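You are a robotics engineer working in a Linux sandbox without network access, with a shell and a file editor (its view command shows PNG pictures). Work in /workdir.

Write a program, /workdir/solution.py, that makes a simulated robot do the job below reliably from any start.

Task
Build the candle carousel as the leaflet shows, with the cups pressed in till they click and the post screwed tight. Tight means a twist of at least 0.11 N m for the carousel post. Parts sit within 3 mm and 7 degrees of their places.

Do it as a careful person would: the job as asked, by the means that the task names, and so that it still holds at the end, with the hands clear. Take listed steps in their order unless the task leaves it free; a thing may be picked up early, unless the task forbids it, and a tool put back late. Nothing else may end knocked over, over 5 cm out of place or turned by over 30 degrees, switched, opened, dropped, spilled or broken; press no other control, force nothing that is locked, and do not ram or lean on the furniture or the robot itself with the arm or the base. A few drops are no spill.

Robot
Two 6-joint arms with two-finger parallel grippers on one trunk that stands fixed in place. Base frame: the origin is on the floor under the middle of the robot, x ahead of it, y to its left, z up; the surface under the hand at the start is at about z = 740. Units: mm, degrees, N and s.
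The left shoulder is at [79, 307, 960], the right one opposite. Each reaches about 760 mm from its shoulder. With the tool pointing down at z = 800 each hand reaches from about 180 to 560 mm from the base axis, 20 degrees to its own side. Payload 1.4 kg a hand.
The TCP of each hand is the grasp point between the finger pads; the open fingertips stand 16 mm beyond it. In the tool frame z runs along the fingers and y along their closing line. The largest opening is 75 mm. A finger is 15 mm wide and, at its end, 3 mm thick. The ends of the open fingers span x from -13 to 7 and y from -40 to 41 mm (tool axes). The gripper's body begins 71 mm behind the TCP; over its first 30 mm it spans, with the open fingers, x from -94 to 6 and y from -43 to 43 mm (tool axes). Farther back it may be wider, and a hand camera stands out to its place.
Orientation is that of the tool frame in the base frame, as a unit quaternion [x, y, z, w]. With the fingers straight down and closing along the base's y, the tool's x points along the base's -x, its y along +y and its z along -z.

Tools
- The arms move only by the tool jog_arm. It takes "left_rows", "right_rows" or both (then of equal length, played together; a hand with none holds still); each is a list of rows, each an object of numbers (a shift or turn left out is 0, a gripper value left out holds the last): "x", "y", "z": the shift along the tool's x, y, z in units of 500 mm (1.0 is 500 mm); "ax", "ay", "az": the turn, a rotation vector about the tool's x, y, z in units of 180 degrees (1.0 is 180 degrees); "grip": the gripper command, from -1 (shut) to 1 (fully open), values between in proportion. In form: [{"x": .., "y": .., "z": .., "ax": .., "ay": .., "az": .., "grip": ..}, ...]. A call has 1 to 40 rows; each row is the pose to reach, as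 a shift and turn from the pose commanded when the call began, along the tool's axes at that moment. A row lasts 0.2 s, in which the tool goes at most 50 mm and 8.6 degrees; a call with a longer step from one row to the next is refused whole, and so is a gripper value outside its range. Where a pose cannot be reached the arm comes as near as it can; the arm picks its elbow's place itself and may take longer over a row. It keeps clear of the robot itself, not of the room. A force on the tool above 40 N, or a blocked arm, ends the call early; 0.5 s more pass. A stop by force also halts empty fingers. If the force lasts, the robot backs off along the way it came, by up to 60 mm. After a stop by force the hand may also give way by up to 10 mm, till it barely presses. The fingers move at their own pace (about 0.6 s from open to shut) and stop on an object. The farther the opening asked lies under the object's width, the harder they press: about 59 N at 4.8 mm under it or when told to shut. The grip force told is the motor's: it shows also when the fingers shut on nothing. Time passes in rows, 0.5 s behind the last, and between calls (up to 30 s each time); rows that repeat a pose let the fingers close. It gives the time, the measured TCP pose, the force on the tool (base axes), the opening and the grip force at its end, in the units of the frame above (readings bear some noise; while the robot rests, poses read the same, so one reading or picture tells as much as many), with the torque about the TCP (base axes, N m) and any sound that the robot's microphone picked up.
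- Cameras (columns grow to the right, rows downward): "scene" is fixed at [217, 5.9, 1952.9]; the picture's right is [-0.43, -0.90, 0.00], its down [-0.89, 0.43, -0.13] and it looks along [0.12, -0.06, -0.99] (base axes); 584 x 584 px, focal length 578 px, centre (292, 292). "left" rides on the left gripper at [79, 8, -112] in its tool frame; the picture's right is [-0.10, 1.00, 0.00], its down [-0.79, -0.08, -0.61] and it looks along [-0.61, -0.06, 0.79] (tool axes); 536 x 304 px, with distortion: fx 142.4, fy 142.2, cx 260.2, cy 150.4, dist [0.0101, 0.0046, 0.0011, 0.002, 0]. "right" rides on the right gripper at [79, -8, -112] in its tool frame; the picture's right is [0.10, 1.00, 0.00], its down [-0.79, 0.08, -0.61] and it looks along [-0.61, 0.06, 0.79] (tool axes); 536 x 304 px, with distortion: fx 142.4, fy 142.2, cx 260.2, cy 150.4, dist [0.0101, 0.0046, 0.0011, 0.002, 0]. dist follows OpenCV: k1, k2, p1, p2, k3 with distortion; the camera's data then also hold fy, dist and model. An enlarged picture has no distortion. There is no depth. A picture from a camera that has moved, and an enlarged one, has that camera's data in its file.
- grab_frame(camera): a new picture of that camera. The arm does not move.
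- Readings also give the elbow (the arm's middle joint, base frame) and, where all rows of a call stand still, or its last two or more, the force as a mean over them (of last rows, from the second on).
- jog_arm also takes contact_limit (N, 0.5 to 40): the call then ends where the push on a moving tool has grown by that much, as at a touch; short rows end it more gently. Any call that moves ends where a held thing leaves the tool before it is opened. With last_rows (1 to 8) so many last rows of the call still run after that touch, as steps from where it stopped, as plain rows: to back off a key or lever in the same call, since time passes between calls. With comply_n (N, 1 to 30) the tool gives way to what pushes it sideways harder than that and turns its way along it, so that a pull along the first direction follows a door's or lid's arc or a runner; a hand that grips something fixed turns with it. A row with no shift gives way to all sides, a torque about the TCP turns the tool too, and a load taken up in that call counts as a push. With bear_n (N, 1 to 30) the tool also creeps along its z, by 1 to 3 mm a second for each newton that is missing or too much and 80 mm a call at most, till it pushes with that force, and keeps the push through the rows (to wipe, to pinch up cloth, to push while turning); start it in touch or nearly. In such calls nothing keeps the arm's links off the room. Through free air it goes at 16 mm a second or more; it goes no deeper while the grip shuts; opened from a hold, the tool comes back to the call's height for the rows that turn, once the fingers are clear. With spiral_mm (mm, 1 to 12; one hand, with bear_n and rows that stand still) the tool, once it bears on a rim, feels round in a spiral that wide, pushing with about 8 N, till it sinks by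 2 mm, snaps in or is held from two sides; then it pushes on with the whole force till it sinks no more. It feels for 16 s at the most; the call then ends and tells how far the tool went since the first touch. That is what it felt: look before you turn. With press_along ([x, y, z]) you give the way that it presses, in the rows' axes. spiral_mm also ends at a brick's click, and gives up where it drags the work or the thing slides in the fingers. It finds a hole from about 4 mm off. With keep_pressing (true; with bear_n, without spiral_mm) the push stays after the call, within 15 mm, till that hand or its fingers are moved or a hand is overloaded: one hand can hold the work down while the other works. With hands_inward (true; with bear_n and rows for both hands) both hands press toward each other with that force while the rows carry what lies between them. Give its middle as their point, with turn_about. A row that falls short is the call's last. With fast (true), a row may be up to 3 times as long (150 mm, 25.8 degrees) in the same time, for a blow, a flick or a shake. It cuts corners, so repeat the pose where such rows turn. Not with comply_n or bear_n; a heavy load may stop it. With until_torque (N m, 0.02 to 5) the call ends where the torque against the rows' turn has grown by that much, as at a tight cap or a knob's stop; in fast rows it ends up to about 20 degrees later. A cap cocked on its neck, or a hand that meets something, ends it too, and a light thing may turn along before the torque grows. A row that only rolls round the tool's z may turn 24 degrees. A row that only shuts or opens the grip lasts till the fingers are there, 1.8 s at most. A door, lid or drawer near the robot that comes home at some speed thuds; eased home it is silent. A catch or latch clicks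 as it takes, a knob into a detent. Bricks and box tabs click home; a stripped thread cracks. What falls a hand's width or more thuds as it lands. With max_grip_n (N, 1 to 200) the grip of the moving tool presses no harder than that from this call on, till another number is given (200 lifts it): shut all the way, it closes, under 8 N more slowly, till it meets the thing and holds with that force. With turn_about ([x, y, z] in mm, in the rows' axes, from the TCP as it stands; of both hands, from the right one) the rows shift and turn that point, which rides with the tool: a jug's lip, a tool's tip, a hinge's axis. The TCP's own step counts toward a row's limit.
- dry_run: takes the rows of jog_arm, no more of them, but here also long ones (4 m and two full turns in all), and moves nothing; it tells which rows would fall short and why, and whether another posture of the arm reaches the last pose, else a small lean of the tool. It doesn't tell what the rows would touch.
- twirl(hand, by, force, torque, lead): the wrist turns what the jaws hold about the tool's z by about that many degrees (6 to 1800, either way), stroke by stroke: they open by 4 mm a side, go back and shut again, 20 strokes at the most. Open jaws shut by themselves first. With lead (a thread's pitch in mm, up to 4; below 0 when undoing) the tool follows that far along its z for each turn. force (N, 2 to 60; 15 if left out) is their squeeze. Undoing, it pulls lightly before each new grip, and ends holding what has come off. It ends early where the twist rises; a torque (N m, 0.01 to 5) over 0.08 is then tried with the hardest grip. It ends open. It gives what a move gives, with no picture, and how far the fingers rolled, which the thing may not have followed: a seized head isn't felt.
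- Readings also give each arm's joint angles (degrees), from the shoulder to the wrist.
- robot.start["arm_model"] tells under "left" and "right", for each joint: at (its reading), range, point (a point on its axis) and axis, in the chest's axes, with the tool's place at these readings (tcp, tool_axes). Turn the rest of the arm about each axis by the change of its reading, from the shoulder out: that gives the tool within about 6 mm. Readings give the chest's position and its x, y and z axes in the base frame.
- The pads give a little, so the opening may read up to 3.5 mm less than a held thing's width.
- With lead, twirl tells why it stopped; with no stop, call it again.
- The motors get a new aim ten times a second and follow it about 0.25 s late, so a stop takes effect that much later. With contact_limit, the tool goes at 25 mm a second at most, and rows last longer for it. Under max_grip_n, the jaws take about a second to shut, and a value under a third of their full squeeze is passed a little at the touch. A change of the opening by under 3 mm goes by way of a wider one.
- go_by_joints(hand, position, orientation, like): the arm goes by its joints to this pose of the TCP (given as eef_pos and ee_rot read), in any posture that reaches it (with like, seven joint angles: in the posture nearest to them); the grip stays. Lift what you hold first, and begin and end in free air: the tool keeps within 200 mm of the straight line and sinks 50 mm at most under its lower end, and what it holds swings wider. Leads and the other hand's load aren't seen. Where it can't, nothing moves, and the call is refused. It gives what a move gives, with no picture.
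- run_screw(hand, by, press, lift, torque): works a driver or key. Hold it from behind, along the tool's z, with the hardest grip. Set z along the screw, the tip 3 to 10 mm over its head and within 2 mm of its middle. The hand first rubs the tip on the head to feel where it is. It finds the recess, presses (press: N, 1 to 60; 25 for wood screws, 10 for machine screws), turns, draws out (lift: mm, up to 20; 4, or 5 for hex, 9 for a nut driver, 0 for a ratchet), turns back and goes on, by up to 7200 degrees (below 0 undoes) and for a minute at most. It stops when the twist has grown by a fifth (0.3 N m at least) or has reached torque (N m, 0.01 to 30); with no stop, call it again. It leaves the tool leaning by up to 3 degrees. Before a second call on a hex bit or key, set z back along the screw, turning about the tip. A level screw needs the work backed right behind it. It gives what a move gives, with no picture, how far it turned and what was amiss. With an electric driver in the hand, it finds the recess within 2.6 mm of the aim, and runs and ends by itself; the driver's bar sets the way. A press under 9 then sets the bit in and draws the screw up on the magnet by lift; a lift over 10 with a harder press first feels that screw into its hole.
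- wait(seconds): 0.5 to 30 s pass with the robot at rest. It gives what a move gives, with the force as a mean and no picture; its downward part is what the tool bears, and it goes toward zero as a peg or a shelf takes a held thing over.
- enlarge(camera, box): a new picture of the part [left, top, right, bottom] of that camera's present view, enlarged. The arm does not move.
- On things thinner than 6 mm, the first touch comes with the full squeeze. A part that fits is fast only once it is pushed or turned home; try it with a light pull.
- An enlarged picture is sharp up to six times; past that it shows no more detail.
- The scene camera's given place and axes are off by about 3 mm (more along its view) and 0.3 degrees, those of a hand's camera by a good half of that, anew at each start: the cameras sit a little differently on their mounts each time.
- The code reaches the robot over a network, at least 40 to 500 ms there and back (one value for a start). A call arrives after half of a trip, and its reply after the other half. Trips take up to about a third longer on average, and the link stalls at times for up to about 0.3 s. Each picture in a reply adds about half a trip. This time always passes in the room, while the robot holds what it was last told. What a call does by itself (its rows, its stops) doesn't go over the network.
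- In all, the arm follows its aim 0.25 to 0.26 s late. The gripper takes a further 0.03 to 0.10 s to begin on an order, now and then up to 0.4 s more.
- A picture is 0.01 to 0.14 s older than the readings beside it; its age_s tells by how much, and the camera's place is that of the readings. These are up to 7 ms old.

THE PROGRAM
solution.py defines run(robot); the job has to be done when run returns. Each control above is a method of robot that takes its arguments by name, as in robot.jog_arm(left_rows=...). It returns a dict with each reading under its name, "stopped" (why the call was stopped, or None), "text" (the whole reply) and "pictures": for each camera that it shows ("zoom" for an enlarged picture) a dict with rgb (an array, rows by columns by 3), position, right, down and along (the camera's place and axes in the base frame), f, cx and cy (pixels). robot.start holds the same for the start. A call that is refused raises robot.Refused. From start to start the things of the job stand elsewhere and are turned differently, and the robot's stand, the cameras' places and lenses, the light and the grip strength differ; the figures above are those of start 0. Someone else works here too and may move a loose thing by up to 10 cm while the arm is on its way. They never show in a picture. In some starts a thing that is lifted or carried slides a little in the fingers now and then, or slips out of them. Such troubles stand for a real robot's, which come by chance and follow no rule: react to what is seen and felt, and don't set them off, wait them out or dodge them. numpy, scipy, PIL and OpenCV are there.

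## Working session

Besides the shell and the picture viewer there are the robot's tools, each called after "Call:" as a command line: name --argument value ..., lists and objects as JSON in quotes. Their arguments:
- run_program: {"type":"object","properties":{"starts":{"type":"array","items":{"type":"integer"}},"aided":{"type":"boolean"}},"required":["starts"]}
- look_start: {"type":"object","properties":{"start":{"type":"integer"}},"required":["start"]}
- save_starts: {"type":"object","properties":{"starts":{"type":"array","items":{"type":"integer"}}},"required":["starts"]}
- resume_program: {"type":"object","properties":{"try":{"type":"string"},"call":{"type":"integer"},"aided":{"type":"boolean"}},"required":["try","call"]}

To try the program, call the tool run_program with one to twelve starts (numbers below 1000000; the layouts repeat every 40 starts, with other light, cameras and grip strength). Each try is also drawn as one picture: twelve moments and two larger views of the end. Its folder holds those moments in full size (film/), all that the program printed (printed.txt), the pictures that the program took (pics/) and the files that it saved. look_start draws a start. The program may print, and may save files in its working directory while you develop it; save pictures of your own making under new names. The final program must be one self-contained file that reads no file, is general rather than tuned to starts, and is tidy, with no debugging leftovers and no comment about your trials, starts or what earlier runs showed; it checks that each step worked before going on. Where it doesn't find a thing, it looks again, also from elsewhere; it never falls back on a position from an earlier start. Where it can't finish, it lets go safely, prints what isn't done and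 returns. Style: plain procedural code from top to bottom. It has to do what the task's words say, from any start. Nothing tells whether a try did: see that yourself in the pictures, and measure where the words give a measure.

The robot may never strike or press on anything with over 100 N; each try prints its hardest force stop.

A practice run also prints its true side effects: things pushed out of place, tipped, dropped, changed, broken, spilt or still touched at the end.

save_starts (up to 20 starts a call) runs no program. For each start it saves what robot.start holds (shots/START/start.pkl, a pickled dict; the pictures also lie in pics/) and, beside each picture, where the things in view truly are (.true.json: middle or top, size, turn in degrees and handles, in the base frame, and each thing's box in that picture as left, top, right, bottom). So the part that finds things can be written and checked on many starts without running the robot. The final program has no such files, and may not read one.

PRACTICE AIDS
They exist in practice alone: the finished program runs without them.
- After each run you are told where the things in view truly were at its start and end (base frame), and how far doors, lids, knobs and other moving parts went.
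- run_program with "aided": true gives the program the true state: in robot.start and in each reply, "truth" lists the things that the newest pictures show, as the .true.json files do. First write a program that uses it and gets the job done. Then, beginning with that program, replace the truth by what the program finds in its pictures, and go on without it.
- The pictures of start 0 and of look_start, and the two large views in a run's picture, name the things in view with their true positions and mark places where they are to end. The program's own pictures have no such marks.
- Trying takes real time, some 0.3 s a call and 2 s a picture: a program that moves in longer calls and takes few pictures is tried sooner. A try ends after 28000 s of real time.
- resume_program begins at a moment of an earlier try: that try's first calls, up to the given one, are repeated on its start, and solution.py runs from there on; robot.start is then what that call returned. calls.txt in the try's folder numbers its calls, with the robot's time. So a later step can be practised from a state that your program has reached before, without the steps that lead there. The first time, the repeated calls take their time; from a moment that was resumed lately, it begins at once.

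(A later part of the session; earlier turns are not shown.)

```bash
cd /workdir && cat src/5_survey.py; cat dev.py; cat build.sh; cat e5.py; cat e3.py
```

```text
# ---------------------------------------------------------------- finding the things

def resting(height, pitch=0.0, roll=0.0):
    return shift(z=TABLE + height) @ turn(Y, pitch) @ turn(X, roll)


ALL_ROUND = np.arange(0.0, 360, 12)
# How each kind can lie on the table, the likeliest way first, and the turns that look different.
RESTING = {
    "base": [(resting(BASE_HEIGHT), np.arange(0.0, 90, 7.5))],
    "full rack": [(resting(0), np.arange(0.0, 360, 6))],
    "candle rack": [(resting(0), np.arange(0.0, 360, 6))],
    "vane rack": [(resting(0), np.arange(0.0, 180, 4))],
    "hub": [(resting(17), np.arange(0.0, 60, 7.5)), (resting(26.4, 143), ALL_ROUND[::2])],
    "cup": [(resting(12), [0]), (resting(16, 180), [0]), (resting(13.3, 45.5), ALL_ROUND[::2]),
            (resting(16.1, 116), ALL_ROUND[::2])],
    "candle": [(resting(6.5, 90), ALL_ROUND), (resting(0), [0])],
    "post": [(resting(10, 90), np.arange(0.0, 360, 6)), (resting(0), [0])],
    "vane": [(resting(*way), ALL_ROUND) for way in ((6.2, -4.2, -76.9), (7, -8.3, 90), (18.5, 6.7, 144.5), (26, 0, 0),
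                                                    (11.5, 11, 10), (12, -20, -35), (22, 15, -70), (7, -8.3, -90))],
}
# The colour that gives each kind away, its height, its least area, how far it may lie from the middle,
# and how well the model must fit for a find.
CLUES = {"base": ("brown", 20, 7000, 45, 0.5), "hub": ("brown", 20, 1500, 25, 0.55),
         "cup": ("brass", 15, 150, 18, 0.55), "candle": ("red", 8, 150, 25, 0.68),
         "post": ("wood", 10, 1000, 50, 0.68), "vane": ("steel", 15, 130, 32, 0.7),
         **dict.fromkeys(("full rack", "candle rack", "vane rack"), ("wood", 25, 2500, 90, 0.55))}
TOPS = {"base": 0, "hub": 0, "vane rack": 25.6, "candle rack": 27.6}     # what a part may have fallen onto
GOOD_FIT = 0.5      # enough where a thing is expected


def corners_of(thing):
    return put(thing["pose"], MODELS[thing["kind"]]["corners"])


def resting_ways(kind, picture, place, around, reach):
    """How a thing that shows near a place may lie: only vanes and what has fallen lie in more than one way."""
    if kind not in state["fallen"]:
        return RESTING[kind] if kind == "vane" else RESTING[kind][:1]
    levels = [TABLE]
    for thing in around:
        if thing["kind"] in TOPS:
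            level = thing["pose"][2, 3] + TOPS[thing["kind"]]
            spot = on_level(picture, project(picture, [place])[0], level)
            levels += [level] if model_gaps(spot[None, :, None], np.zeros(1), placed([thing]), reach)[0] < reach else []
    return [(shift(z=level - TABLE) @ rest, yaws) for level in levels for rest, yaws in RESTING[kind]]


def mistaken(kind, pose, picture, around):
    """Whether a find is only another part of its kind that sits in its rack or in the carousel."""
    middle = put(pose, [MODELS[kind]["middle"]])
    pixel, slack = tuple(project(picture, middle)[0]), 10 / pixel_size(picture, middle[0])
    outlines = [cv2.convexHull(project(picture, corners_of(thing)).astype(np.float32))
                for thing in around if thing["kind"] == kind and thing["on"]]
    return any(cv2.pointPolygonTest(outline, pixel, True) > -slack for outline in outlines)


def shows_bore(pose, picture):
    """Whether what passes for the flat end of a cup's peg is darker than the flange round it, and so is the bore."""
    def lightness(*profile):
        pixels = project(picture, put(pose, lathe(*profile)))[None].astype(np.float32) - 0.5
        return cv2.remap(picture["lab"][..., 0], pixels, None, cv2.INTER_LINEAR)

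    eye = put(inv(pose), [picture["eye"][:3, 3]])[0]
    end, flange = lightness((2, -12), (4, -12), (5.2, -12), (6.2, -12)), lightness((14, -3), (16, -3))
    return eye[Z] < -0.65 * norm(eye) and np.percentile(end, 10) < 0.87 * np.median(flange)


def look_alikes(kind, pose, quality, turns):
    """What else a fair fit may be: a disc turned otherwise, a rod slid along, the full rack slid or turned round."""
    if kind in ("base", "hub") and tilt_of(pose) < 15 and 0.3 < quality < 0.85:
        return pose @ turns
    if kind in ("post", "candle") and tilt_of(pose) > 50 and 0.2 < quality < 0.85:
        return pose @ shift(z=MODELS[kind]["radius"] * np.linspace(-1.2, 1.2, 17))
    if kind == "full rack" and 0.2 < quality:
        return [pose @ turn(Z, flip) @ shift(x) for flip, x in zip(*grid((0, 180), np.arange(-120, 121, 20)))]
    return []


def recognise(kind, picture, place, around, reach=None, ways=None):
    """The pose and quality of the best fitting thing of this kind near a place."""
    model, best = MODELS[kind], (None, 0.0)
    for rank, (rest, yaws) in enumerate(ways or resting_ways(kind, picture, place, around, 20)):
        turns = turn(Z, np.array(yaws, float))
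        middles = put(turns @ rest, [model["middle"]])[:, 0]
        poses = shift(*(on_level(picture, project(picture, [place])[0], middles[0, 2]) - middles).T) @ turns @ rest
        loose = (3, 1.5, 1.5) if tilt_of(rest) < 1 and kind != "base" else (8, 6, 6)
        spread, search = (15, 15, *loose, 15), 2.5 + model["radius"] / 12
        for guess in match(model, poses, picture, reach or CLUES[kind][3], around)[:2]:
            pose, quality = fit(model, guess, picture, spread, search, around)
            if len(alike := look_alikes(kind, pose, quality, turns)):
                closer = search / 2 if kind in ("base", "hub") else search
                pose, quality = best_fit(model, alike, picture, spread, closer, around)
            if kind == "cup" and shows_bore(pose, picture):
                flipped = fit(model, pose @ turn(X, 180), picture, spread, search, around)
                pose, quality = flipped if flipped[1] > quality - 0.25 else (pose, quality)
            if quality - 0.05 * (rank > 0) > best[1] and not mistaken(kind, pose, picture, around):
                best = pose, quality - 0.05 * (rank > 0)
        if best[1] > 0.85:
            break
    return best


def doubt(kind, pose, picture):
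    """How much less a find counts that shows only in part, lies within another thing, or was looked for in vain."""
    middle = put(pose, [MODELS[kind]["middle"]])[0]
    share = visible_edges(MODELS[kind], pose, picture, things)[2]
    bulky = [thing for thing in things if thing["kind"] in (*TOPS, "leaflet")]
    within = model_gaps(middle[None, :, None], np.zeros(1), placed(bulky))[0] < -3
    log('doubt', kind, middle.round(), 'share %.2f' % share, within)  # DEV
    return lack(share, 0.55) + 0.3 * within + 0.15 * sum(norm(middle - place) < 40 for place in state["in vain"])


def collect(kind, count, pictures):
    """Add things of one kind that the pictures show, the best seen first, till there are this many."""
    colour, height, area, _, sure = CLUES[kind]
    clues = [(*patch, picture) for picture in pictures for patch in patches(picture, colour, height, area)]
    found = []
    for _, place, picture in sorted(clues, key=lambda clue: -clue[0])[:40]:
        if all(norm(place - seen) > 22 or merit < 0.55 for merit, _, seen in found):
            pose, quality = recognise(kind, picture, place, things)
            quality -= doubt(kind, pose, picture) if quality > sure else 0
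            if quality > sure:
                found.append((quality - 0.25 * pixel_size(picture, place), pose, place))
    model = MODELS[kind]
    for _, pose, _ in sorted(found, key=lambda entry: -entry[0]):
        middle = put(pose, [model["middle"]])[0]
        apart = all(norm(middle - middle_of(thing)) > 25 for thing in all_of(kind))
        if apart and len(all_of(kind)) < count:
            add_thing(kind, pose)
    return len(all_of(kind)) == count


def screened(thing, eyes):
    """For each of the eyes, the share of a thing that the robot or other things hide."""
    points = MODELS[thing["kind"]]["point"]
    points = put(thing["pose"], points[np.linspace(0, len(points) - 1, 11).astype(int)])
    near = [other for other in apart_from(thing) if norm((middle_of(other) - middle_of(thing))[:2]) < 220]
    return np.mean(np.any([behind(planes @ inv(pose), eyes[:, None], points, 3.0)
                           for model, pose in placed(near) + [(SHELF, np.eye(4))] for planes in model["planes"]], 0), 1)


def viewpoint(hand, point, distance, unlike=(), slant=0.0, thing=None):
    """The cost and posture for seeing a point from above at this slant, and otherwise than from the given postures."""
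    bearing = np.degrees(np.arctan2(*(point - arm_root(hand)[:3, 3])[1::-1]))
    swing, tilt, off_axis, farther = grid(np.arange(-90, 91, 22.5), np.arange(-40, 69, 6), (10, 17, 24),
                                          (1, 1.1, 1.25, 1.45, 1.7, 2.2, 3))
    tools = pointing(bearing + swing, tilt)
    sight = (tools @ turn(Y, -off_axis))[:, :3, 2]
    eyes = point - sight * (distance * farther)[:, None]
    tools[:, :3, 3] = eyes - put(tools, [state[hand]["mount"][:3, 3]])[:, 0]
    joints = joints_for(hand, tools)
    angle = np.degrees(np.arccos(-sight[:, 2]))
    cost = abs(angle - slant) + lack(50, angle) ** 2 / 4 + 50 * (farther - 1) + 0.15 * abs(swing) + 0.2 * off_axis
    for posture in unlike:
        cost += 80 * np.exp(-(norm(joints - posture, axis=1) / 70) ** 2)
    calibrated = any(side == hand for side, _, _ in state["sightings"])
    usable, best = np.flatnonzero(joint_room(hand, joints) > (4 if calibrated else 10)), (np.inf, np.full(6, np.nan))
    for some in np.array_split(usable[np.argsort(cost[usable])], 1 + len(usable) // 100):
        if len(some) and cost[some[0]] < best[0]:
            gaps = gaps_at(hand, joints[some], carried_by(hand), apart_from(state[hand]["load"]))
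            total = np.where(np.all(gaps > [20, 60 if state["floor"] == TABLE else 0], 1), cost[some], np.inf)
            total += 150 * screened(thing, eyes[some]) if thing else 0
            best = (total.min(), joints[some[total.argmin()]]) if total.min() < best[0] else best
    return best


def go_to(hand, joints):
    park(other_hand(hand))
    travel(hand, joints)
    return joints


def look_at(hand, point, distance, unlike=()):
    return go_to(hand, viewpoint(hand, point, distance, unlike)[1])


def table_pictures(round_number):
    """Pictures that cover the table; each round looks from other places."""
    pictures = []
    for hand in HANDS:
        for x in (230, 400, 570):
            spot = np.array([x, 280 * SIDE[hand], TABLE])
            spot += dice.uniform(-70, 70, 3) * [1, 1.5, 0] if round_number else 0
            seen = state.setdefault(("seen from", hand, x), [])
            seen.append(look_at(hand, spot, 340, seen[-2:]))
            pictures += [snap(hand, spot + slab((-110, 160), ys, [0])) for ys in ((-400, 30), (-30, 400))]
    return pictures


def map_table(pictures):
    """Find the table's edges, the wall beside it and the leaflet on it, from where the table's colour shows."""
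    xs, ys = np.arange(60.0, 1040, 4), np.arange(-900.0, 800, 4)
    cells = np.column_stack(grid(xs, ys, [TABLE]))
    blue = np.zeros((len(xs), len(ys)), np.float32)
    for picture in pictures:
        pixels = project(picture, cells).reshape(len(xs), len(ys), 2).astype(np.float32)
        blue = np.maximum(blue, cv2.remap(picture["shares"]["table"] * (1 - picture["hidden"]), pixels, None,
                                          cv2.INTER_LINEAR))
    across, along = ys[(blue > 0.6).sum(0) > 35], xs[(blue > 0.6).sum(1) > 50]
    state["table"] = np.array([[min(along.min(), 170), across.min()], [along.max() + 100, across.max()]])
    state["table seen"] = np.array([[along.min(), across.min()], [along.max(), across.max()]])
    state["wall"] = across.max() + 100
    foot = np.ones((21, 121), np.float32)
    foot[10:, 8:-8] = -1
    best = []
    for yaw in np.arange(-12.0, 13, 2):
        canvas = cv2.warpAffine(np.pad(foot, ((15, 15), (0, 0))), cv2.getRotationMatrix2D((60, 25), yaw, 1), (121, 51))
        _, score, _, (column, row) = cv2.minMaxLoc(cv2.matchTemplate(blue - 0.5, canvas, cv2.TM_CCORR)[100:])
        best.append((score, xs[100 + row + 25] - 6, ys[column + 60], yaw))
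    _, x, y, yaw = max(best)
    add_thing("leaflet", shift(x, y, TABLE) @ turn(Z, yaw))


def find_all(wanted, pictures):
    """Collect the wanted numbers of things; while some are missing, look again from elsewhere."""
    for round_number in range(1, 5):
        if all([len(all_of(kind)) == count or collect(kind, count, pictures) for kind, count in wanted.items()]):
            return True
        if round_number < 4:
            pictures += table_pictures(round_number)
            pictures += [snap("scene", slab((x, x + 330), (y, y + 330), [TABLE])) for x in (150, 450)
                         for y in (-690, -380, -70, 240)] if round_number == 2 else []
    return False


# ---------------------------------------------------------------- calibration

SAG = np.array([-2.0, 0, -3])       # how far the arm hangs off its readings under its own weight


def set_up(robot):
    state.clear()
    things.clear()
    state.update(robot=robot, reading=robot.start, wall=560.0, sightings=[], fallen=set(),
                 clicked=False, table=np.array([[90.0, -850], [1000, 700]]))
    state.update({"carried for": [], "hub turns": 0, "in vain": [], "step": None, "part": None,
                  "last trouble": "not all parts were found"})
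    for hand in HANDS:
        arm = state[hand] = dict(offsets=np.zeros(6), root=np.zeros(3), slack=np.zeros(6), push=np.zeros(6), force=None,
                                 load=None, top=None, barred=[])
        arm["mount"] = arm["told mount"] = inv(tool_of(hand)) @ camera_pose(robot.start["pictures"][hand])


def calibrate_camera(hand):
    """Find where the camera really sits on the hand, from how it sees the fingertips."""
    picture = snap(hand, put(tool_of(hand), slab((-30, 6), (-48, 48), (-20, 16))))
    picture["screens"] = []
    model = make_model(finger_solids(opening_of(hand))[:2], step=0.8)
    guesses = picture["tool"] @ shift(*grid((-2.5, 2.5), (-2.5, 2.5), [0]))
    pose, quality = best_fit(model, guesses, picture, (3, 3, 3, 0.02, 0.02, 0.02), 4, prior=picture["tool"])
    if quality > 0.4:
        state[hand]["mount"] = inv(pose) @ picture["eye"]
    return quality > 0.4


def oddness(hand, offsets, root):
    """How unlikely an arm's errors are: mainly the wrist is off, and straight ahead the TCP is read nearly right."""
    ahead = np.array([0, 20, 70, 90, 90, 0])
    error = root + (tool_at(hand, ahead + offsets) - tool_at(hand, ahead))[:3, 3]
    return np.r_[offsets / [0.7, 0.4, 0.8, 3.5, 2.5, 3], (error - SAG) / 2.5]


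def solve_offsets(base):
    """Choose the offsets of the arms' joints and roots so that all sightings agree on a base that lies level.

    Someone may have moved the base between two sightings; that is assumed if it explains them far better.
    """
    hands, joints, seen = map(np.array, zip(*state["sightings"]))

    def sighted(values):
        tools = np.empty_like(seen)
        for hand, own in zip(HANDS, values[:18].reshape(2, 9)):
            rows = hands == hand
            tools[rows] = shift(*own[6:] - state[hand]["root"]) @ tool_at(hand, joints[rows] + own[:6])
        return tools @ seen

    def bases(values):
        x, y, yaw = values[18:].reshape(2, 3).T
        return shift(x, y, TABLE + BASE_HEIGHT) @ turn(Z, yaw)

    def errors(values, unmoved):
        error = inv(bases(values))[(np.arange(len(seen)) >= unmoved).astype(int)] @ sighted(values)
        error = error @ turn(Z, -90 * np.round(yaw_of(error) / 90))
        steps = np.c_[error[:, :3, 3], Rotation.from_matrix(error[:, :3, :3]).as_rotvec(degrees=True)]
        return np.r_[3 * np.arcsinh(steps / [3, 3, 3, 1, 1, 1.3]).ravel(),
                     oddness("left", values[:6], values[6:9]), oddness("right", values[9:15], values[15:18])]

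    start = np.ravel([np.r_[state[hand]["offsets"], state[hand]["root"]] for hand in HANDS])
    solutions = []
    for unmoved in range(len(seen)):
        ends = sighted(start)[[0, unmoved]]
        solution = least_squares(errors, np.r_[start, np.c_[ends[:, :2, 3], yaw_of(ends)].ravel()], args=(unmoved,),
                                 ftol=1e-4)
        solutions.append((solution.cost + 25 * (unmoved > 0), solution.x))
    values = min(solutions, key=lambda entry: entry[0])[1]
    log('costs', np.array([cost for cost, _ in solutions]).round())  # DEV
    for hand, own in zip(HANDS, values[:18].reshape(2, 9)):
        state[hand].update(offsets=own[:6], root=own[6:])
    base["pose"] = bases(values)[1]


def calibrate_arm(hand, base, distances):
    """Look at the base from several sides and distances, and correct the joints' readings by it."""
    postures = [joints + state[hand]["offsets"] for side, joints, _ in state["sightings"] if side == hand]
    before, reach = len(postures), 20 if postures else 50
    sighted = 0
    for distance in distances * 2 + [340] * 2:
        postures.append(look_at(hand, base["pose"][:3, 3], max(distance, 3 * reach), postures))
        picture = snap(hand, corners_of(base), reach)
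        pose, quality = recognise("base", picture, middle_of(base), others(base), reach + 25)
        if quality > 0.7:
            pose, quality = fit(MODELS["base"], pose, picture, (30, 30, 30, 10, 10, 10), 2, others(base))
            state["sightings"].append((hand, picture["joints"], inv(picture["tool"]) @ pose))
            solve_offsets(base)
            sighted, reach = sighted + 1, 15
        else:
            reach = 40 if look_for(base, 130, True) else 110
        if sighted == len(distances):
            return
    if before + sighted < 2:
        raise Trouble(f"the {hand} camera does not see the base well enough")


def survey():
    """Calibrate both arms and find everything on the table."""
    things.clear()
    state["floor"] = TABLE + 232
    for hand in HANDS:
        follow(hand, [joints_of(hand) - [0, 10, 0, 0, 0, 0]])
    for hand in HANDS:
        park(hand)
    for hand in HANDS:
        set_fingers(hand, FULL_OPENING)
        for x in (400, 300, 500):
            look_at(hand, np.array([x, 100 * SIDE[hand], TABLE]), 400)
            if calibrate_camera(hand):
                break
        else:
            raise Trouble(f"the {hand} camera does not see the fingers")
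    if not find_all({"base": 1}, [snap("right", slab((280, 680), (-300, 200), [TABLE]))]):
        raise Trouble("the base was not found")
    base = all_of("base")[0]
    base["done"] = True
    for hand, distances in (("right", [340, 340, 400]), ("left", [340, 340, 400, 340]), ("right", [340])):
        calibrate_arm(hand, base, distances)
    state["floor"] = TABLE + 212
    pictures = table_pictures(0)
    map_table(pictures)
    find_all({"full rack": 1, "vane rack": 1}, pictures)
    if not any(look_for(rack, 60, again) for rack in all_of("full rack") for again in (False, True, True)):
        raise Trouble("the rack with the candles was not found")
    find_all({"hub": 1, "cup": 4, "vane": 6}, pictures)
    rack = all_of("full rack")[0]
    rack["kind"] = "candle rack"
    for kind, seat in [("post", RACKED_POST)] + [("candle", seat) for seat in RACKED_CANDLES]:
        add_thing(kind, rack["pose"] @ seat, rack)
    state["floor"] = TABLE
    for hand in HANDS[::-1]:
        calibrate_arm(hand, base, [220, 220, 260])


# ======== development hooks (not part of the solution)
import pickle as _pk, time as _tm, traceback as _tb, os as _os
np.set_printoptions(precision=2,suppress=True,linewidth=170)
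_L=open('dev.txt','w');_D=dict(n=0,calls=0,truth={},rec=[],t0=_tm.time());_os.makedirs('ov',exist_ok=True)
def log(*a): print(f"[{_D['calls']}]",*a,file=_L,flush=True)
_print=print
def print(*a,**k):
    _print(*a,**k)
    if 'file' not in k: log('PRINT',*a)
class _Robot:
    def __init__(s,r): s.r=r;s.start=r.start;s.Refused=r.Refused;_D['truth0']=r.start.get('truth')
    def __getattr__(s,n):
        def f(**k):
            _D['calls']+=1;r=getattr(s.r,n)(**k)
            if r.get('truth'): _D['truth']=r['truth']
            if r.get('stopped'): log('STOP',n,r['stopped'])
            t=r['text']
            if n!='enlarge':
                ex=[l for l in t.split('\n') if not any(l.startswith(x) for x in('time','left_','right_','chest','left joints','right joints'))]
                if ex: log('TEXT',n,' | '.join(ex)[:400])
            return r
        return f
_develop=develop
def develop(camera,raw):
    p=_develop(camera,raw);p['rgb']=raw['rgb'];p['id']=_D['calls'];p['cam']=camera
    _pk.dump({k:v for k,v in p.items() if k not in('shares','lab','rgb','hidden')}|dict(hidden=cv2.imencode('.png',p['hidden'])[1],things=[(t['kind'],t['pose']) for t in things],tone=state['table tone',camera],truth=_D['truth']),open(f"ov/{p['id']:04d}.pkl",'wb'))
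    return p
def overlay(picture,items,name,around=()):
    im=picture['rgb'].copy()
    for model,pose in items:
        index,outline,_=visible_edges(model,pose,picture,around)
        for (u,v),o in zip(project(picture,put(pose,model['point'][index])),outline):
            im[int(v),int(u)]=(0,255,0) if o else (255,0,255)
    cv2.putText(im,name,(3,im.shape[0]-6),0,.5,(255,255,0));cv2.imwrite(f"ov/{name.split()[0]}.png",im[...,::-1])
_recognise=recognise
def recognise(kind,picture,place,*a,**k):
    pose,q=_recognise(kind,picture,place,*a,**k);_D['n']+=1
    log('recognise',kind,'pic',picture['id'],place.round(),'q %.2f'%q,'' if pose is None else (put(pose,[MODELS[kind]['middle']])[0].round(1),Rotation.from_matrix(pose[:3,:3]).as_euler('ZYX',degrees=True).round()),'t%.0f'%(_tm.time()-_D['t0']))
    if pose is not None: overlay(picture,[(MODELS[kind],pose)],f"{picture['id']:04d}_{_D['n']}_{kind.replace(' ','')} {q:.2f}")
    return pose,q
_solve=solve_offsets
def solve_offsets(base):
    _solve(base);log('offsets',state['left']['offsets'],state['left']['root'].round(1),state['right']['offsets'],state['right']['root'].round(1),base['pose'][:2,3],'%.1f'%yaw_of(base['pose']))
_calcam=calibrate_camera
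def calibrate_camera(hand):
    r=_calcam(hand);log('mount',hand,r,state[hand]['told mount'][:3,3],state[hand]['mount'][:3,3]);return r
_NAMES={'base':'carousel base','candle':'small red candle','hub':'rotor hub','vane':'rotor vane','cup':'candle cup','post':'carousel post'}
def dump_things(truth=None):
    for t in things:
        m=middle_of(t);o=''
        c=[x for x in (truth or _D['truth0'] or []) if x['name']==_NAMES.get(t['kind'],t['kind'])]
        if c: x=min(c,key=lambda x:norm(m-x['centre']));o=f"err {m-x['centre']} true yaw {x['yaw']} tilt {x['tilt']}"
        log('THING',t['kind'],m.round(1),Rotation.from_matrix(t['pose'][:3,:3]).as_euler('ZYX',degrees=True).round(),'done' if t['done'] else '',o)
def checkpoint(name): _pk.dump(({k:v for k,v in state.items() if k!='robot'},things,state['robot'].start),open(f"cp{_D['calls']}.pkl",'wb'));log('CHECKPOINT',name,'t %.0f'%state['reading']['time'],'real %.0f'%(_tm.time()-_D['t0']))
_survey=survey
def survey():
    r=_survey();dump_things();log('table',state['table'].ravel());checkpoint('survey');return r
_fit=fit
def _watch(f,*a,**k):
    global fit
    best=[]
    def g(m,gu,p,*x,**kk):
        r=_fit(m,gu,p,*x,**kk);best.append((r[1],r[0],p,m));return r
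    fit=g
    try: return f(*a,**k),best,None
    except Trouble as e: return None,best,e
    finally: fit=_fit
_find=find
def find(thing,picture,*a,**k):
    old=thing['pose'];pose,q=_find(thing,picture,*a,**k);_D['n']+=1;kind=thing['kind'].replace(' ','')
    log('see',kind,'q %.2f'%q,'at',pose[:3,3].round(1),Rotation.from_matrix(pose[:3,:3]).as_euler('ZYX',degrees=True).round(1),'d',(pose-old)[:3,3].round(1),'rot %.1f'%norm(as_step(inv(old)@pose)[3:]))
    overlay(picture,[(MODELS[thing['kind']],pose)],f"{picture['id']:04d}_{_D['n']}_{kind} {q:.2f}",others(thing));return pose,q
_sight_load=sight_load
def sight_load(hand):
    a=state[hand];old=a['in hand'];r,best,e=_watch(_sight_load,hand)
    if best:
        q,pose,p,m=max([best[0]]+[(b[0]-.03,*b[1:]) for b in best[1:]],key=lambda b:b[0]);_D['n']+=1
        log('load',a['load']['kind'],'q %.2f first %.2f'%(q,best[0][0]),'change',as_step(shift(z=-10)@a['in hand']@inv(old)@shift(z=10)).round(1),'w',opening_of(hand));overlay(p,[(m,pose)],f"{p['id']:04d}_{_D['n']}_load {q:.2f}")
    if e: raise e
    return r
_follow=follow
def follow(hand,path,*a,**k):
    q0=joints_of(hand);s0=state[hand]['slack'].copy();r=_follow(hand,path,*a,**k);path=[q0,*path]
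    _D['rec'].append((hand,q0,np.array(path[-1]),s0,state[hand]['slack'].copy(),joints_of(hand),_D['calls'],len(path)));_pk.dump(_D['rec'],open('moves.pkl','wb'))
    if _D.get('moves'): log('MOVE want',path[-1]-q0,'miss',joints_of(hand)-path[-1],'mm',(tool_of(hand)-tool_at(hand,path[-1]))[:3,3])
    return r
def resume(robot,f):
    s,t,start=_pk.load(open(f,'rb'));state.clear();state.update(s,robot=robot,reading=robot.start if 'left_eef_pos' in robot.start else s['reading']);things[:]=t;robot.start=start
    for h in HANDS: state[h].setdefault('push',np.zeros(6));state[h].setdefault('force',None)
    for t in things:
        for k,v in dict(failures=0,seat=None,unsure=False,moves=0,views=[],fast=t['done'] and t['kind'] in('post','cup')).items(): t.setdefault(k,v)
    for h in HANDS: state[h].setdefault('top',None);state[h].setdefault('barred',[])
    for k,v in {'in vain':[],'step':None,'hub turns':0,'clicked':False,'carried for':[],'last trouble':'','part':things[0]}.items(): state.setdefault(k,v)
    things[0]['done']=True
    state.setdefault('table seen',np.array([[200.,state['table'][0,1]],[state['table'][1,0]-100,state['table'][1,1]]]))
    _D['calls']=int(f.split('cp')[-1][:-4])
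def rd(hand,tag=''):
    r=state['reading'];log('READ',tag,tool_of(hand)[:3,3],'F',r[hand+'_contact_force'],'T',r[hand+'_torque'],'w',r[hand+'_grip_width'],r[hand+'_grasp_force'])
_run=run
def run(robot):
    robot=_Robot(robot)
    try: globals().get('experiment',_run)(robot)
    except Exception: log(_tb.format_exc());_print(_tb.format_exc()[-600:])
    log('END real %.0f s cpu %.0f s'%(_tm.time()-_D['t0'],_tm.process_time()),'rss',__import__('resource').getrusage(0).ru_maxrss//1000)
#!/bin/bash
# build.sh [dev [experiment.py]]
cd /workdir
if [ "$1" = dev ]; then cat src/[0-9]*.py dev.py ${2:+ex.py $2} > solution.py; else cat src/[0-9]*.py | grep -v "# DEV$" > solution.py; fi
python -m py_compile solution.py && wc -l solution.py
def experiment(robot): go_on(robot,'/workdir/runs/040_start44/cp956.pkl')
# forced drops, to practise the recovery
_R=np.random.default_rng();_D.update(drop=None,drops=0);_call=call;_pick=pick;_unclasp=unclasp
class _Cap(Exception): pass
def pick(hand,part,*a):
    p={'base':0,'post':.25,'hub':.3,'cup':.2,'candle':.2,'vane':.2}[part['kind']]
    _D['drop']=_R.uniform(25,420) if _R.random()<p and _D['drops']<5 and _D.get('last') is not part else None
    return _pick(hand,part,*a)
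def unclasp(hand): _D['drop']=None;return _unclasp(hand)
def call(control,**k):
    if _tm.time()-_D['t0']>4800: raise _Cap()
    for hand in HANDS:
        rows=k.get(hand+'_rows')
        if control=='jog_arm' and rows and state[hand]['load'] and _D['drop'] is not None and 'x' in rows[0] and state[hand]['force'] is None:
            p=np.array([[r['x'],r['y'],r['z']] for r in rows])*500;d=np.cumsum(norm(np.diff(np.vstack([0*p[0],p]),axis=0),axis=1))
            if d[-1]<_D['drop']: _D['drop']-=d[-1];break
            i=int(np.argmax(d>=_D['drop']));g=float(min(1,2*(opening_of(hand)+16)/75-1));_D['drop']=None;_D['drops']+=1;_D['last']=state[hand]['load']
            _call('jog_arm',**{hand+'_rows':(rows[:i]+[dict(r,grip=g) for r in (rows+rows[-1:]*3)[i:i+3]])[:40]})
            r=_call('jog_arm',**{hand+'_rows':[dict(grip=-1.)]});log('TROUBLE forced drop of',state[hand]['load']['kind'],'at',load_pose(hand)[:3,3].round(),'tilt %.0f'%tilt_of(load_pose(hand)))
            state['reading']=dict(r,stopped='the held thing left the tool');return state['reading']
    return _call(control,**k)
```

```bash
cd /workdir && cat src/2_models.py; cat sim.py
```

```text
# ---------------------------------------------------------------- shapes of the things

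def ring(radius, z=0.0, count=24):
    angle = np.arange(count) * 2 * np.pi / count
    return np.c_[radius * np.cos(angle), radius * np.sin(angle), np.full(count, z)]


def lathe(*profile, count=24):
    return np.vstack([ring(radius, z, count) for radius, z in profile])


def oblong(half_x, half_y, z=0.0):
    return np.array([[half_x, half_y, z], [-half_x, half_y, z], [-half_x, -half_y, z], [half_x, -half_y, z]], float)


def slab(xs, ys, zs):
    return np.column_stack(grid(xs, ys, zs)).astype(float)


def make_model(solids, holes=(), step=1.2, telling=0.25):
    """A shape of convex solids (corners, colour) and holes in the first one, with points sampled along all edges.

    A hole is its outline on top and, if it is chamfered, the outline below the chamfer.
    Telling is the share of the shape's outline that must be in view to be sure of its pose.
    """
    edges, planes = [], []
    for number, (corners, _) in enumerate(solids):
        hull = ConvexHull(corners)
        planes.append(np.unique(hull.equations.round(5), axis=0))
        for face, (vertices, neighbours) in enumerate(zip(hull.simplices, hull.neighbors)):
            for k, other in enumerate(neighbours):
                first, second = hull.equations[[face, other], :3]
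                if other > face and first @ second < 0.99999:
                    edges.append(np.r_[corners[np.delete(vertices, k)].ravel(), first, second, number])
    for hole in holes:
        for outline in hole:
            for start, end, top in zip(outline, np.roll(outline, -1, 0), hole[0]):
                facing = np.array([0, 0, 1.0]) if np.all(start == top) else np.cross(top - start, end - start)
                edges.append(np.r_[start, end, np.tile(facing / norm(facing), 2), -1])
    edges = np.array(edges)
    length = norm(edges[:, 3:6] - edges[:, :3], axis=1)
    count = np.maximum(1, np.round(length / step)).astype(int)
    where = np.concatenate([(np.arange(n) + 0.5) / n for n in count])[:, None]
    each = np.repeat(edges, count, 0)
    span = each[:, 3:6] - each[:, :3]
    corners = np.vstack([solid[0] for solid in solids])
    middle = (corners.min(0) + corners.max(0)) / 2
    return dict(solids=solids, holes=holes, planes=planes, corners=corners, middle=middle, telling=telling,
                radius=norm(corners - middle, axis=1).max(), point=each[:, :3] + where * span,
                along=span / norm(span, axis=1, keepdims=True), first=each[:, 6:9], second=each[:, 9:12],
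                solid=each[:, 12].astype(int), length=np.repeat(length / count, count))


def vane_solids():
    """Block, peg and pitched blade; the origin is under the block, x runs along the blade."""
    block = np.vstack([oblong(7.35, 5.35, z) for z in (0, 18)]
                      + [oblong(a, b, z) for z in (0.65, 17.35) for a, b in ((8, 5.35), (7.35, 6))])
    peg = np.vstack([oblong(6, 3.5), oblong(6, 3.5, -10.5), oblong(4.8, 2.3, -12)])
    arc = np.radians([0, 22, 44, 66, 88, 105])
    half = np.vstack([[8, 5.2], np.c_[60 + 12 * np.cos(arc), 6.4 + 12 * np.sin(arc)]])
    blade = [(x, side * y, z) for x, y in half for side in (-1, 1) for z in (-1.2, 1.2)]
    return [(block, "wood"), (peg, "wood"), (put(BLADE, blade), "white")]


def finger_solids(opening):
    """The two fingers in the tool frame, each as a tip and a root."""
    tip = slab((-6, 4.7), (0.25, 2.5), [16]), slab((-8, 6.3), (0.25, 3), [14])
    middle = slab((-29, 6.3), (0.7, 7.4), [-12])
    root = slab((-75, 6.2), (2.3, 26), [-55])
    return [(np.vstack(part) * [1, side, 1] + [0, side * opening / 2, 0], "dark")
            for part in ((*tip, middle), (middle, root)) for side in (-1, 1)]


def holes_at(seats, *outlines):
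    return [[put(seat, outline) for outline in outlines] for seat in seats]


def moved(solids, pose):
    return [(put(pose, corners), colour) for corners, colour in solids]


BLADE = shift(z=11) @ turn(X, 35)
BASE_HEIGHT = 20.0
CUP_HOLES = turn(Z, 90.0 * np.arange(4)) @ shift(62.2)
SOCKETS = turn(Z, 60.0 * np.arange(6)) @ shift(32)
DROOP = shift(0.7, 0, 0.3) @ turn(Y, 5)      # how a vane hangs in its socket
RACKED_CANDLES = shift(40.0 * np.arange(4) - 90, 0, 8)
RACKED_POST = shift(85, 0, 8)
RACK_END = 149.6                             # half the length of the vanes' rack
RACK_SLOTS = 50.0 * np.arange(6) - 125

CANDLE = [(lathe((6.25, 0), (6.25, 65), (1.5, 74)), "red")]
POST = [(lathe((10, 14.5), (10, 159), (8, 161)), "wood"),
        (lathe((12.3, 0), (13, 0.7), (13, 12.5), (11, 14.5)), "brass"),
        (lathe((3, 161), (3, 193), (2, 194), count=12), "steel")]
CANDLE_RACK = [(slab((-114.6, 114.6), (-29.8, 29.8), (0, 27.6)), "wood")]
RACK_HOLES = holes_at(RACKED_CANDLES, ring(8.1, 19.6)) + holes_at([RACKED_POST], ring(14.8, 19.6))
MODELS = {
    "base": make_model([(lathe((90, -BASE_HEIGHT), (90, -0.7), (89.3, 0), count=96), "brown"),
                        (lathe((3.7, 0), (3.7, 11.5), (3, 12.3), count=16), "steel")],
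                       holes_at(CUP_HOLES, ring(9.45), ring(8.28, -1.3)), 2.0),
    "post": make_model(POST, step=2.5),
    "cup": make_model([(lathe((10.41, 0), (10.41, 15.45), (9.9, 15.95), count=36), "brass"),
                       (lathe((17.9, 0), (17.9, -0.8), (10.3, -6), count=48), "brass"),
                       (lathe((7.9, -6), (7.9, -11), (7, -12)), "brass")], [[ring(8.23, 15.95), ring(6.77, 14.1)]]),
    "candle": make_model(CANDLE),
    "hub": make_model([(lathe((44, -17), (44, 0), count=48), "brown"), (lathe((11, 0), (11, 24), (8, 27)), "brown")],
                      holes_at(SOCKETS, oblong(7.45, 4.95), oblong(6.2, 3.65, -1.3))),
    "vane": make_model(vane_solids()),
    "candle rack": make_model(CANDLE_RACK, RACK_HOLES, 3),
    "full rack": make_model(CANDLE_RACK + moved(POST, RACKED_POST)
                            + [solid for seat in RACKED_CANDLES for solid in moved(CANDLE, seat)], RACK_HOLES, 3, 0.85),
    "vane rack": make_model([(slab((-RACK_END, RACK_END), (-19.8, 19.8), (0, 25.6)), "wood")],
                            holes_at(shift(RACK_SLOTS, 0, 25.6), oblong(4.2, 6.6)), 3),
    "carousel": make_model([(lathe((90, -BASE_HEIGHT), (82, 85)), "brown"), (lathe((106, 164), (106, 208)), "white")],
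                           step=30),
    "leaflet": make_model([(np.vstack([slab((0, 300), (-215, 215), [0]), slab((150, 160), (-215, 215), [265])]),
                            "white")], step=8),
}


def add_thing(kind, pose, on=None):
    """A thing is done when it sits in its seat, and fast when it is screwed or clicked in."""
    things.append(dict(kind=kind, pose=pose, on=on, seat=None, done=False, fast=False, unsure=False,
                       moves=0, failures=0, views=[]))
    return things[-1]


def all_of(kind):
    return [thing for thing in things if thing["kind"] == kind]


def with_riders(thing):
    """A thing and all that it carries."""
    return [thing] + [rider for other in things if other["on"] is thing for rider in with_riders(other)]


def relocate(thing, pose):
    change = pose @ inv(thing["pose"])
    for rider in with_riders(thing):
        rider["pose"] = change @ rider["pose"]


def root_of(thing):
    return root_of(thing["on"]) if thing["on"] else thing


def middle_of(thing):
    return put(thing["pose"], [MODELS[thing["kind"]]["middle"]])[0]


def others(*left_out):
    return [thing for thing in things if not any(thing is one for one in left_out)]


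def apart_from(thing):
    return others(*with_riders(thing)) if thing else things
"""kinematic stand-in for the robot with fake perception: finds planner dead ends.  python sim.py first last [drop p] [move p]"""
import os;os.environ['OMP_NUM_THREADS']=os.environ['OPENBLAS_NUM_THREADS']='1'
exec(open('/workdir/off.py').read())
import traceback
W=[];S={};START=pickle.load(open('/workdir/shots/9/start.pkl','rb'))
def log(*a): print(f"[{S['calls']}]",*a,file=S['log'],flush=True)
def checkpoint(name):
    if 0: pickle.dump(({k:v for k,v in state.items() if k!='robot'},things,START),open(f"/tmp/sim/cp{S['seed']}_{S['calls']}.pkl",'wb'))
def print(*a,**k):
    import builtins
    if 'file' in k: builtins.print(*a,**k)
    else: S['said']=a[0]
def overlay(*a): pass
def noise(mm,deg): return from_step(np.r_[R.normal(0,mm,3),R.normal(0,deg,3)])
def riders(t): return [t]+[r for o in W if o['on'] is t for r in riders(o)]
def move_true(t,pose):
    c=pose@inv(t['pose'])
    for r in riders(t): r['pose']=c@r['pose']
def gap_true(kind,pose,rest):
    b=part_balls(kind,np.eye(4));return model_gaps(centres_of(pose,b),b[:,3],placed(rest),40)[0]
def layout():
    W.clear();U=R.uniform;b=np.array([U(355,600),U(-175,70)]);left=b[1]+U(585,655);front=min(U(100,270),b[0]-220)
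    def add(kind,make,gap=12):
        for _ in range(500):
            p=make();c=put(p,MODELS[kind]['corners'])
            if c[:,0].min()>max(front+20,150) and c[:,1].max()<left-30 and c[:,1].min()>left-1230 and gap_true(kind,p,W)>gap and (kind not in PARTS or min(norm(c.mean(0)[:2]-[60,300*s]) for s in(1,-1))<675): break
        W.append(dict(kind=kind,pose=p,on=None,fast=False));return W[-1]
    at=lambda x,y,yaw,rest:shift(x,y)@turn(Z,yaw)@rest
    add('base',lambda:at(*b,U(0,360),resting(20)));add('leaflet',lambda:at(max(b[0]+U(160,320),610),b[1]+U(-90,90),U(-5,5),resting(0)))
    c=add('candle rack',lambda:at(np.clip(b[0]+U(-100,120),330,580),b[1]+U(170,350),U(-115,-65),resting(0)),20)
    v=add('vane rack',lambda:at(np.clip(b[0]+U(-80,100),330,560),b[1]-U(240,400),U(85,97),resting(0)),20)
    add('hub',lambda:at(b[0]-U(30,200),b[1]-U(40,360),U(0,360),resting(17)),20)
    for _ in range(4): add('cup',lambda:at(c['pose'][0,3]+U(-230,190),c['pose'][1,3]+U(-420,200),0,resting(12)),20)
    for k in range(6):
        r=R.random() if k==0 else 1
        if r<.35: W.append(dict(kind='vane',pose=v['pose']@shift(50.*R.integers(6)-125,0,25.6)@turn(Z,R.choice([90,-90]))@DROOP,on=None,fast=False));continue
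        rest=RESTING['vane'][2 if r<.45 else 0][0]
        add('vane',lambda:at(v['pose'][0,3]+U(-220,130),v['pose'][1,3]+U(-220,330),U(0,360),rest)@shift(-32))
    for kind,seat in [('post',RACKED_POST)]+[('candle',s) for s in RACKED_CANDLES]: W.append(dict(kind=kind,pose=c['pose']@seat,on=c,fast=False))
    S['table']=np.array([[front,left-1260],[front+700,left]])
class Robot:
    start=START
    class Refused(Exception): pass
def call(control,**k): S['calls']+=1;return state['reading']
def seats_true(t):
    if t['kind'] not in PARTS: return []
    p=PARTS[t['kind']];return [(s,s['pose']@seat) for s in W if s['kind']==p['support'] and (s['on'] or s['kind']=='base') for seat in p['seats']]
def seat_under(t):
    for s,g in seats_true(t):
        e=inv(g)@t['pose']
        if norm(e[:2,3])<14 and -30<e[2,3]<PARTS[t['kind']]['depth'] and tilt_of(e)<9 and (t['kind']!='vane' or abs(yaw_of(e))<9): return s,g,e[2,3]
def fall(t,wild=False):
    kind=t['kind'];ways=[r for r,_ in RESTING[kind]][:3 if kind=='vane' else 9];up=t['pose'][2,:3]
    if kind in('post','candle') and tilt_of(t['pose'])>8 or wild and kind in('post','candle'): rest=ways[0]
    elif wild: rest=ways[R.choice(len(ways))] if R.random()<.5 else ways[0]
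    elif kind=='vane' and -142<np.degrees(np.arctan2(up[1],up[2]))<20 or kind=='hub' and tilt_of(t['pose'])<80: rest=ways[0]
    elif kind!='vane': rest=min(ways,key=lambda r:abs(tilt_of(r)-tilt_of(t['pose'])))
    else: rest=max(ways,key=lambda r:r[2,:3]@up)
    axis=2 if kind in('post','candle') and abs(rest[2,2])<.5 else 0
    head=lambda p:np.degrees(np.arctan2(p[1,axis],p[0,axis]))
    for k in range(300):
        p=turn(Z,head(t['pose'])-head(rest)+R.normal(0,90 if wild else 1.5))@rest;m=middle_of(t)+R.normal(0,40 if wild else 1+k/10,3)
        p=shift(*(m-put(p,[MODELS[kind]['middle']])[0])[:2])@p
        if gap_true(kind,p,[o for o in W if not any(o is r for r in riders(t))])>-1: break
    move_true(t,p)
def let_go(hand,wild=False):
    t=S['held'].pop(hand)[0];u=None if wild else seat_under(t)
    if S.get('turning'): u=(*seats_true(t)[0],0);S['turning']=False
    if t['kind']=='base' : move_true(t,shift(*t['pose'][:2,3],760)@turn(Z,yaw_of(t['pose'])));return
    if u and u[2]<3.5:
        s,g,_=u;p=g@(DROOP if t['kind']=='vane' else turn(Z,yaw_of(inv(g)@t['pose'])));t['on']=s
        if t['kind']=='post': p=p@shift(z=-4.5*min(S['screwed']/1080,1));t['fast']=S['screwed']>=1080
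        move_true(t,p)
    else:
        low=corners_of(t)[:,2].min()-TABLE
        if low>14: S['events'].append(f"drop-{t['kind']}");log('SIM dropped',t['kind'],low)
        t['on']=None;fall(t,low>25)
def set_width(hand,w): state['reading']=dict(state['reading']);state['reading'][hand+'_grip_width']=w
def set_fingers(hand,opening,squeeze=200):
    S['calls']+=1
    if opening>0:
        if hand in S['held']: let_go(hand)
        set_width(hand,min(opening,75));return opening
    tool=tool_of(hand);pad=put(tool,slab((-4,0,4),(-4,0,4),(4,8,12,15)))
    c=[t for t in W if t['kind'] in GRASPS and model_gaps(pad.T[None],np.zeros(len(pad)),placed([t]))[0]<0]
    if not c: set_width(hand,0.);return 0.
    t=min(c,key=lambda t:t['kind']=='base');S['picks']+=1;S['turning']=t['kind']=='post' and t['on'] is not None and t['on']['kind']=='base' and state['part']['kind']=='post' and state['part']['on'] is all_of('base')[0] and not state['part']['done']
    if t['kind']=='post' and t['fast'] and not S['turning']: t=t['on']
    in_hand=inv(tool)@t['pose'];seated=t['on'] is not None and t['kind'] in('hub','post') and t['on']['kind']!='candle rack'
    if not seated and t['kind']!='base':
        k=3 if R.random()<.12 else 1;in_hand=shift(z=10)@shift(R.normal(0,.9*k),0,R.normal(0,.8*k))@from_step(np.r_[0,0,0,R.normal(0,[.6,1.2*k,.8])])@shift(z=-10)@in_hand
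    S['picks']-=seated;t['on']=None;S['held'][hand]=t,in_hand;S['jam']=None;set_width(hand,state[hand]['width']-1.2)
def follow(hand,path,pace=35.,force=None,**options):
    arm=state[hand];S['calls']+=1;path=subdivide(hand,[aim_of(hand),*path],8,3);assert np.isfinite(path).all();stopped=None
    held=S['held'].get(hand);end=path[-1];tool=tool_at(hand,end)@noise(.4,.1)
    if held and S.get('turning'):
        turned=-sum(wrap(np.diff(yaw_of(tool_at(hand,path)@held[1]))));S['screwed']+=turned
        if S['screwed']>1080 and options: stopped='the torque grew'
    elif held:
        t=held[0];move_true(t,tool@held[1]);u=seat_under(t)
        if u:
            if S['jam'] is None: S['jam']=R.random()<.15 and state[hand]['load'] is not None
            floor=PARTS[t['kind']]['depth']*(.99 if norm((inv(u[1])@t['pose'])[:2,3])>3.2 else .6 if S['jam'] else 0)
            tool=shift(z=max(0,floor-u[2]))@tool
            if t['kind']=='cup' and (force or 0)>5 and not floor: state['clicked']=True;t['fast']=True
        else: S['jam']=None;tool=shift(z=max(0,TABLE-corners_of(t)[:,2].min()))@tool
    b=finger_balls(opening_of(hand));tool=shift(z=max(0,TABLE-(put(tool,b[:,:3])[:,2]-b[:,3]).min()))@tool
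    q=joints_for(hand,tool);q=q if np.isfinite(q).all() else end
    rest=[o for o in W if o is not S.get('ghost') and not(held and any(o is r for r in riders(held[0])))]
    if pace>15 and S['move'] and R.random()<S['move']:
        t=R.choice([o for o in rest if o['kind'] in GRASPS and not o['on'] and abs(corners_of(o)[:,2].min()-TABLE)<3 and not any(o is h[0] for h in S['held'].values())] or [None])
        for _ in range(20 if t else 0):
            p=shift(*R.uniform(-70,70,2))@t['pose']
            if gap_true(t['kind'],p,[o for o in W if not any(o is r for r in riders(t))])>15 and 200<p[0,3]<620 and abs(p[1,3])<S['table'][1,1]-80: move_true(t,p);S['events'].append('moved-'+t['kind']);log('SIM moved',t['kind']);break
    balls=np.vstack([finger_balls(opening_of(hand)+3*bool(held)),BODY_BALLS]+([part_balls(held[0]['kind'],held[1])] if held and pace>15 else []))
    c,r=arm_balls(hand,np.vstack([path[1:-1] if force is None else np.zeros((0,6)),q]),balls)
    g=model_gaps(c,r,placed(rest),1).min()
    if g<-2.2:
        k=min(rest,key=lambda o:model_gaps(c,r,placed([o]),1).min())['kind'];S['events'].append(f'hit-{k}{g:.0f}');log('SIM hit',k,g,'pace',pace)
    set_joints(hand,q);arm.update(aim=end,force=None if stopped else force)
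    if held:
        move_true(held[0],tool_of(hand)@held[1])
        if pace>15 and held[0]['kind']!='base' and state[hand]['load'] and R.random()<S['drop']:
            move_true(held[0],tool_at(hand,path[R.integers(len(path))])@held[1]);let_go(hand,True);set_width(hand,0.);stopped='the held thing left the tool'
    return stopped
def snap(camera,points,margin=8.):
    S['calls']+=1;S['pics']+=1
    if camera not in HANDS: return dict(eye=shift(400,0,1900)@turn(X,180),f=570.,centre=np.array([600.,600]),screens=[],hidden=np.zeros((1200,1200),np.uint8))
    tool=tool_of(camera)
    return dict(tool=tool,eye=tool@state[camera]['mount'],f=142.,centre=np.array([260.,150]),hidden=np.zeros((304,536),np.uint8),
                screens=[ConvexHull(put(tool,c)).equations for c in [s[0] for s in finger_solids(opening_of(camera))]+GRIPPER_BODY]+[ConvexHull(SHELF['solids'][0][0]-[12,0,0]).equations])
def share(t,picture):
    k=(id(t),t['pose'].tobytes())
    if k not in picture: picture[k]=visible_edges(MODELS[t['kind']],t['pose'],picture,[o for o in W if o is not t])[2]
    return picture[k]
def alike(t,guess):
    kind=t['kind']
    if kind=='vane': return t['pose']
    period={'base':90,'hub':60,'candle rack':360,'vane rack':180}.get(kind,.01)
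    return t['pose']@turn(Z,period*np.round(yaw_of(inv(t['pose'])@guess)/period))
def fit(model,guess,picture,spread,reach,around=(),axes=None,prior=None):
    kind=[k for k,m in MODELS.items() if m is model]
    if not kind: return guess,.9
    kind=kind[0]
    for t in W:
        if t['kind']==kind:
            p=alike(t,guess)
            if norm(put(p,model['corners'])-put(guess,model['corners']),axis=1).mean()<reach+3: return p@noise(.3,.25),.9*min(1,share(t,picture)/.25)
    return guess,.2
def unexplained(kind,around): return [t for t in W if t['kind']==kind and all(norm(middle_of(t)-middle_of(o))>9 for o in around if o['kind']==kind)]
def recognise(kind,picture,place,around,reach=None,ways=None):
    for t in sorted(unexplained(kind,around),key=lambda t:norm(middle_of(t)-place)):
        ups=[r[2,:3] for r,_ in ways];up=t['pose'][2,:3]
        if abs(middle_of(t)-place)[:2].max()<reach+8 and share(t,picture)>.3 and max(u@up if kind=='vane' else np.cos(np.arccos(np.clip(u[2],-1,1))-np.arccos(np.clip(up[2],-1,1))) for u in ups)>.95:
            S['yaw',kind]=t;return alike(t,shift(*place)@ways[0][0])@noise(1,.5),.9
    return None,0.
def collect(kind,count,pictures):
    for t in unexplained(kind,things):
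        if len(all_of(kind))<count and not t['on'] and any(share(t,p)>.5 for p in pictures): add_thing(kind,t['pose']@noise(2,1))
    return len(all_of(kind))==count
def match_riders(thing,picture):
    t=[t for t in W if t['kind']==thing['kind']][0]
    if norm(middle_of(t)-middle_of(thing))>10 or share(t,picture)<.15: return False
    e=yaw_of(inv(thing['pose'])@alike(t,thing['pose']));relocate(thing,thing['pose']@turn(Z,e));return True
def survey():
    things.clear();state['floor']=TABLE;state['table seen']=S['table'].copy();state['table']=S['table'].copy();state['wall']=S['table'][1,1]+100
    for h in HANDS:
        set_joints(h,parked(h));o=state[h]['offsets']=R.normal(0,[.7,.4,.8,3.5,2.5,3]);state[h]['root']=-oddness(h,o,np.zeros(3))[6:]*2.5;set_joints(h,parked(h));state['sightings'].append((h,None,None))
    for t in W:
        n=add_thing(t['kind'],t['pose']@noise(1.5,.4) if t['kind']!='base' else t['pose'].copy(),all_of('candle rack')[0] if t['on'] else None);n['done']=t['kind']=='base'
        if t['on']: n['pose']=n['on']['pose']@inv(t['on']['pose'])@t['pose']
    log('layout',' '.join('%s:%d,%d'%(t['kind'],*middle_of(t)[:2]) for t in W if t['kind']!='candle'))
_attempt=attempt
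def attempt(step,*a):
    r=_attempt(step,*a)
    if not r: S['events'].append('T:'+state['last trouble'].replace('the ','').replace(' ','_')[:34])
    if not r and 'first' not in S: S['first']=1;pickle.dump(({k:v for k,v in state.items() if k!='robot'},things,START),open(f"/tmp/sim/first{S['seed']}.pkl",'wb'))
    if S['calls']>6000: raise RuntimeError('too long')
    return r
_turn_hub=turn_hub
def turn_hub(*a): S['turns']+=1;_turn_hub(*a)
_nudge=nudge
def nudge(part,*a):
    t=min([t for t in W if t['kind']==part['kind']],key=lambda t:norm(middle_of(t)-middle_of(part)));S['events'].append('nudge-'+part['kind']);S['ghost']=t
    try: _nudge(part,*a)
    finally: S['ghost']=None
    t['pose']=part['pose']@shift(*R.normal(0,5,3));t['pose']=turn(Z,0)@shift(*t['pose'][:3,3])@turn(Z,R.normal(0,12))@shift(*-t['pose'][:3,3])@t['pose'];fall(t)
def trial(seed,drop=0,move=0,keep=False):
    global R,dice
    os.makedirs('/tmp/sim',exist_ok=True);R=np.random.default_rng(seed);dice=np.random.default_rng(0);S.clear()
    S.update(seed=seed,keep=keep,calls=0,pics=0,picks=0,turns=0,screwed=0,held={},events=[],drop=drop,move=move,said='',log=open(f'/tmp/sim/{seed}.txt','w'));layout();t0=time.process_time()
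    try: run(Robot())
    except Exception as e: log(traceback.format_exc());S['said']='CRASH '+repr(e)[:80]
    ok=all(t['on'] and t['on']['kind']==PARTS[t['kind']]['support'] and (t['fast'] or t['kind'] not in('post','cup')) for t in W if t['kind'] in PARTS) and not S['held']
    pickle.dump(({k:v for k,v in state.items() if k!='robot'},things,START),open(f'/tmp/sim/end{seed}.pkl','wb'));ev={}
    for e in S['events']: ev[e]=ev.get(e,0)+1
    return f"{seed} {'ok' if ok else 'FAIL'} c{S['calls']} p{S['picks']} t{S['turns']} {time.process_time()-t0:.0f}s "+' '.join(k+(f'*{n}' if n>1 else '') for k,n in ev.items())+('' if ok and S['said']=='The carousel is built.' else ' || '+S['said'][:110])
if __name__=='__main__':
    from multiprocessing import Pool
    from functools import partial
    a=sys.argv[1:];seeds=range(*map(int,a[0].split('-'))) if '-' in a[0] else list(map(int,a[0].split(',')))
    with Pool(2) as pool:
        for line in pool.imap_unordered(partial(trial,drop=float(a[1]) if a[1:] else 0,move=float(a[2]) if a[2:] else 0,keep=len(seeds)<5),seeds): print(line,file=sys.stdout,flush=True)
```

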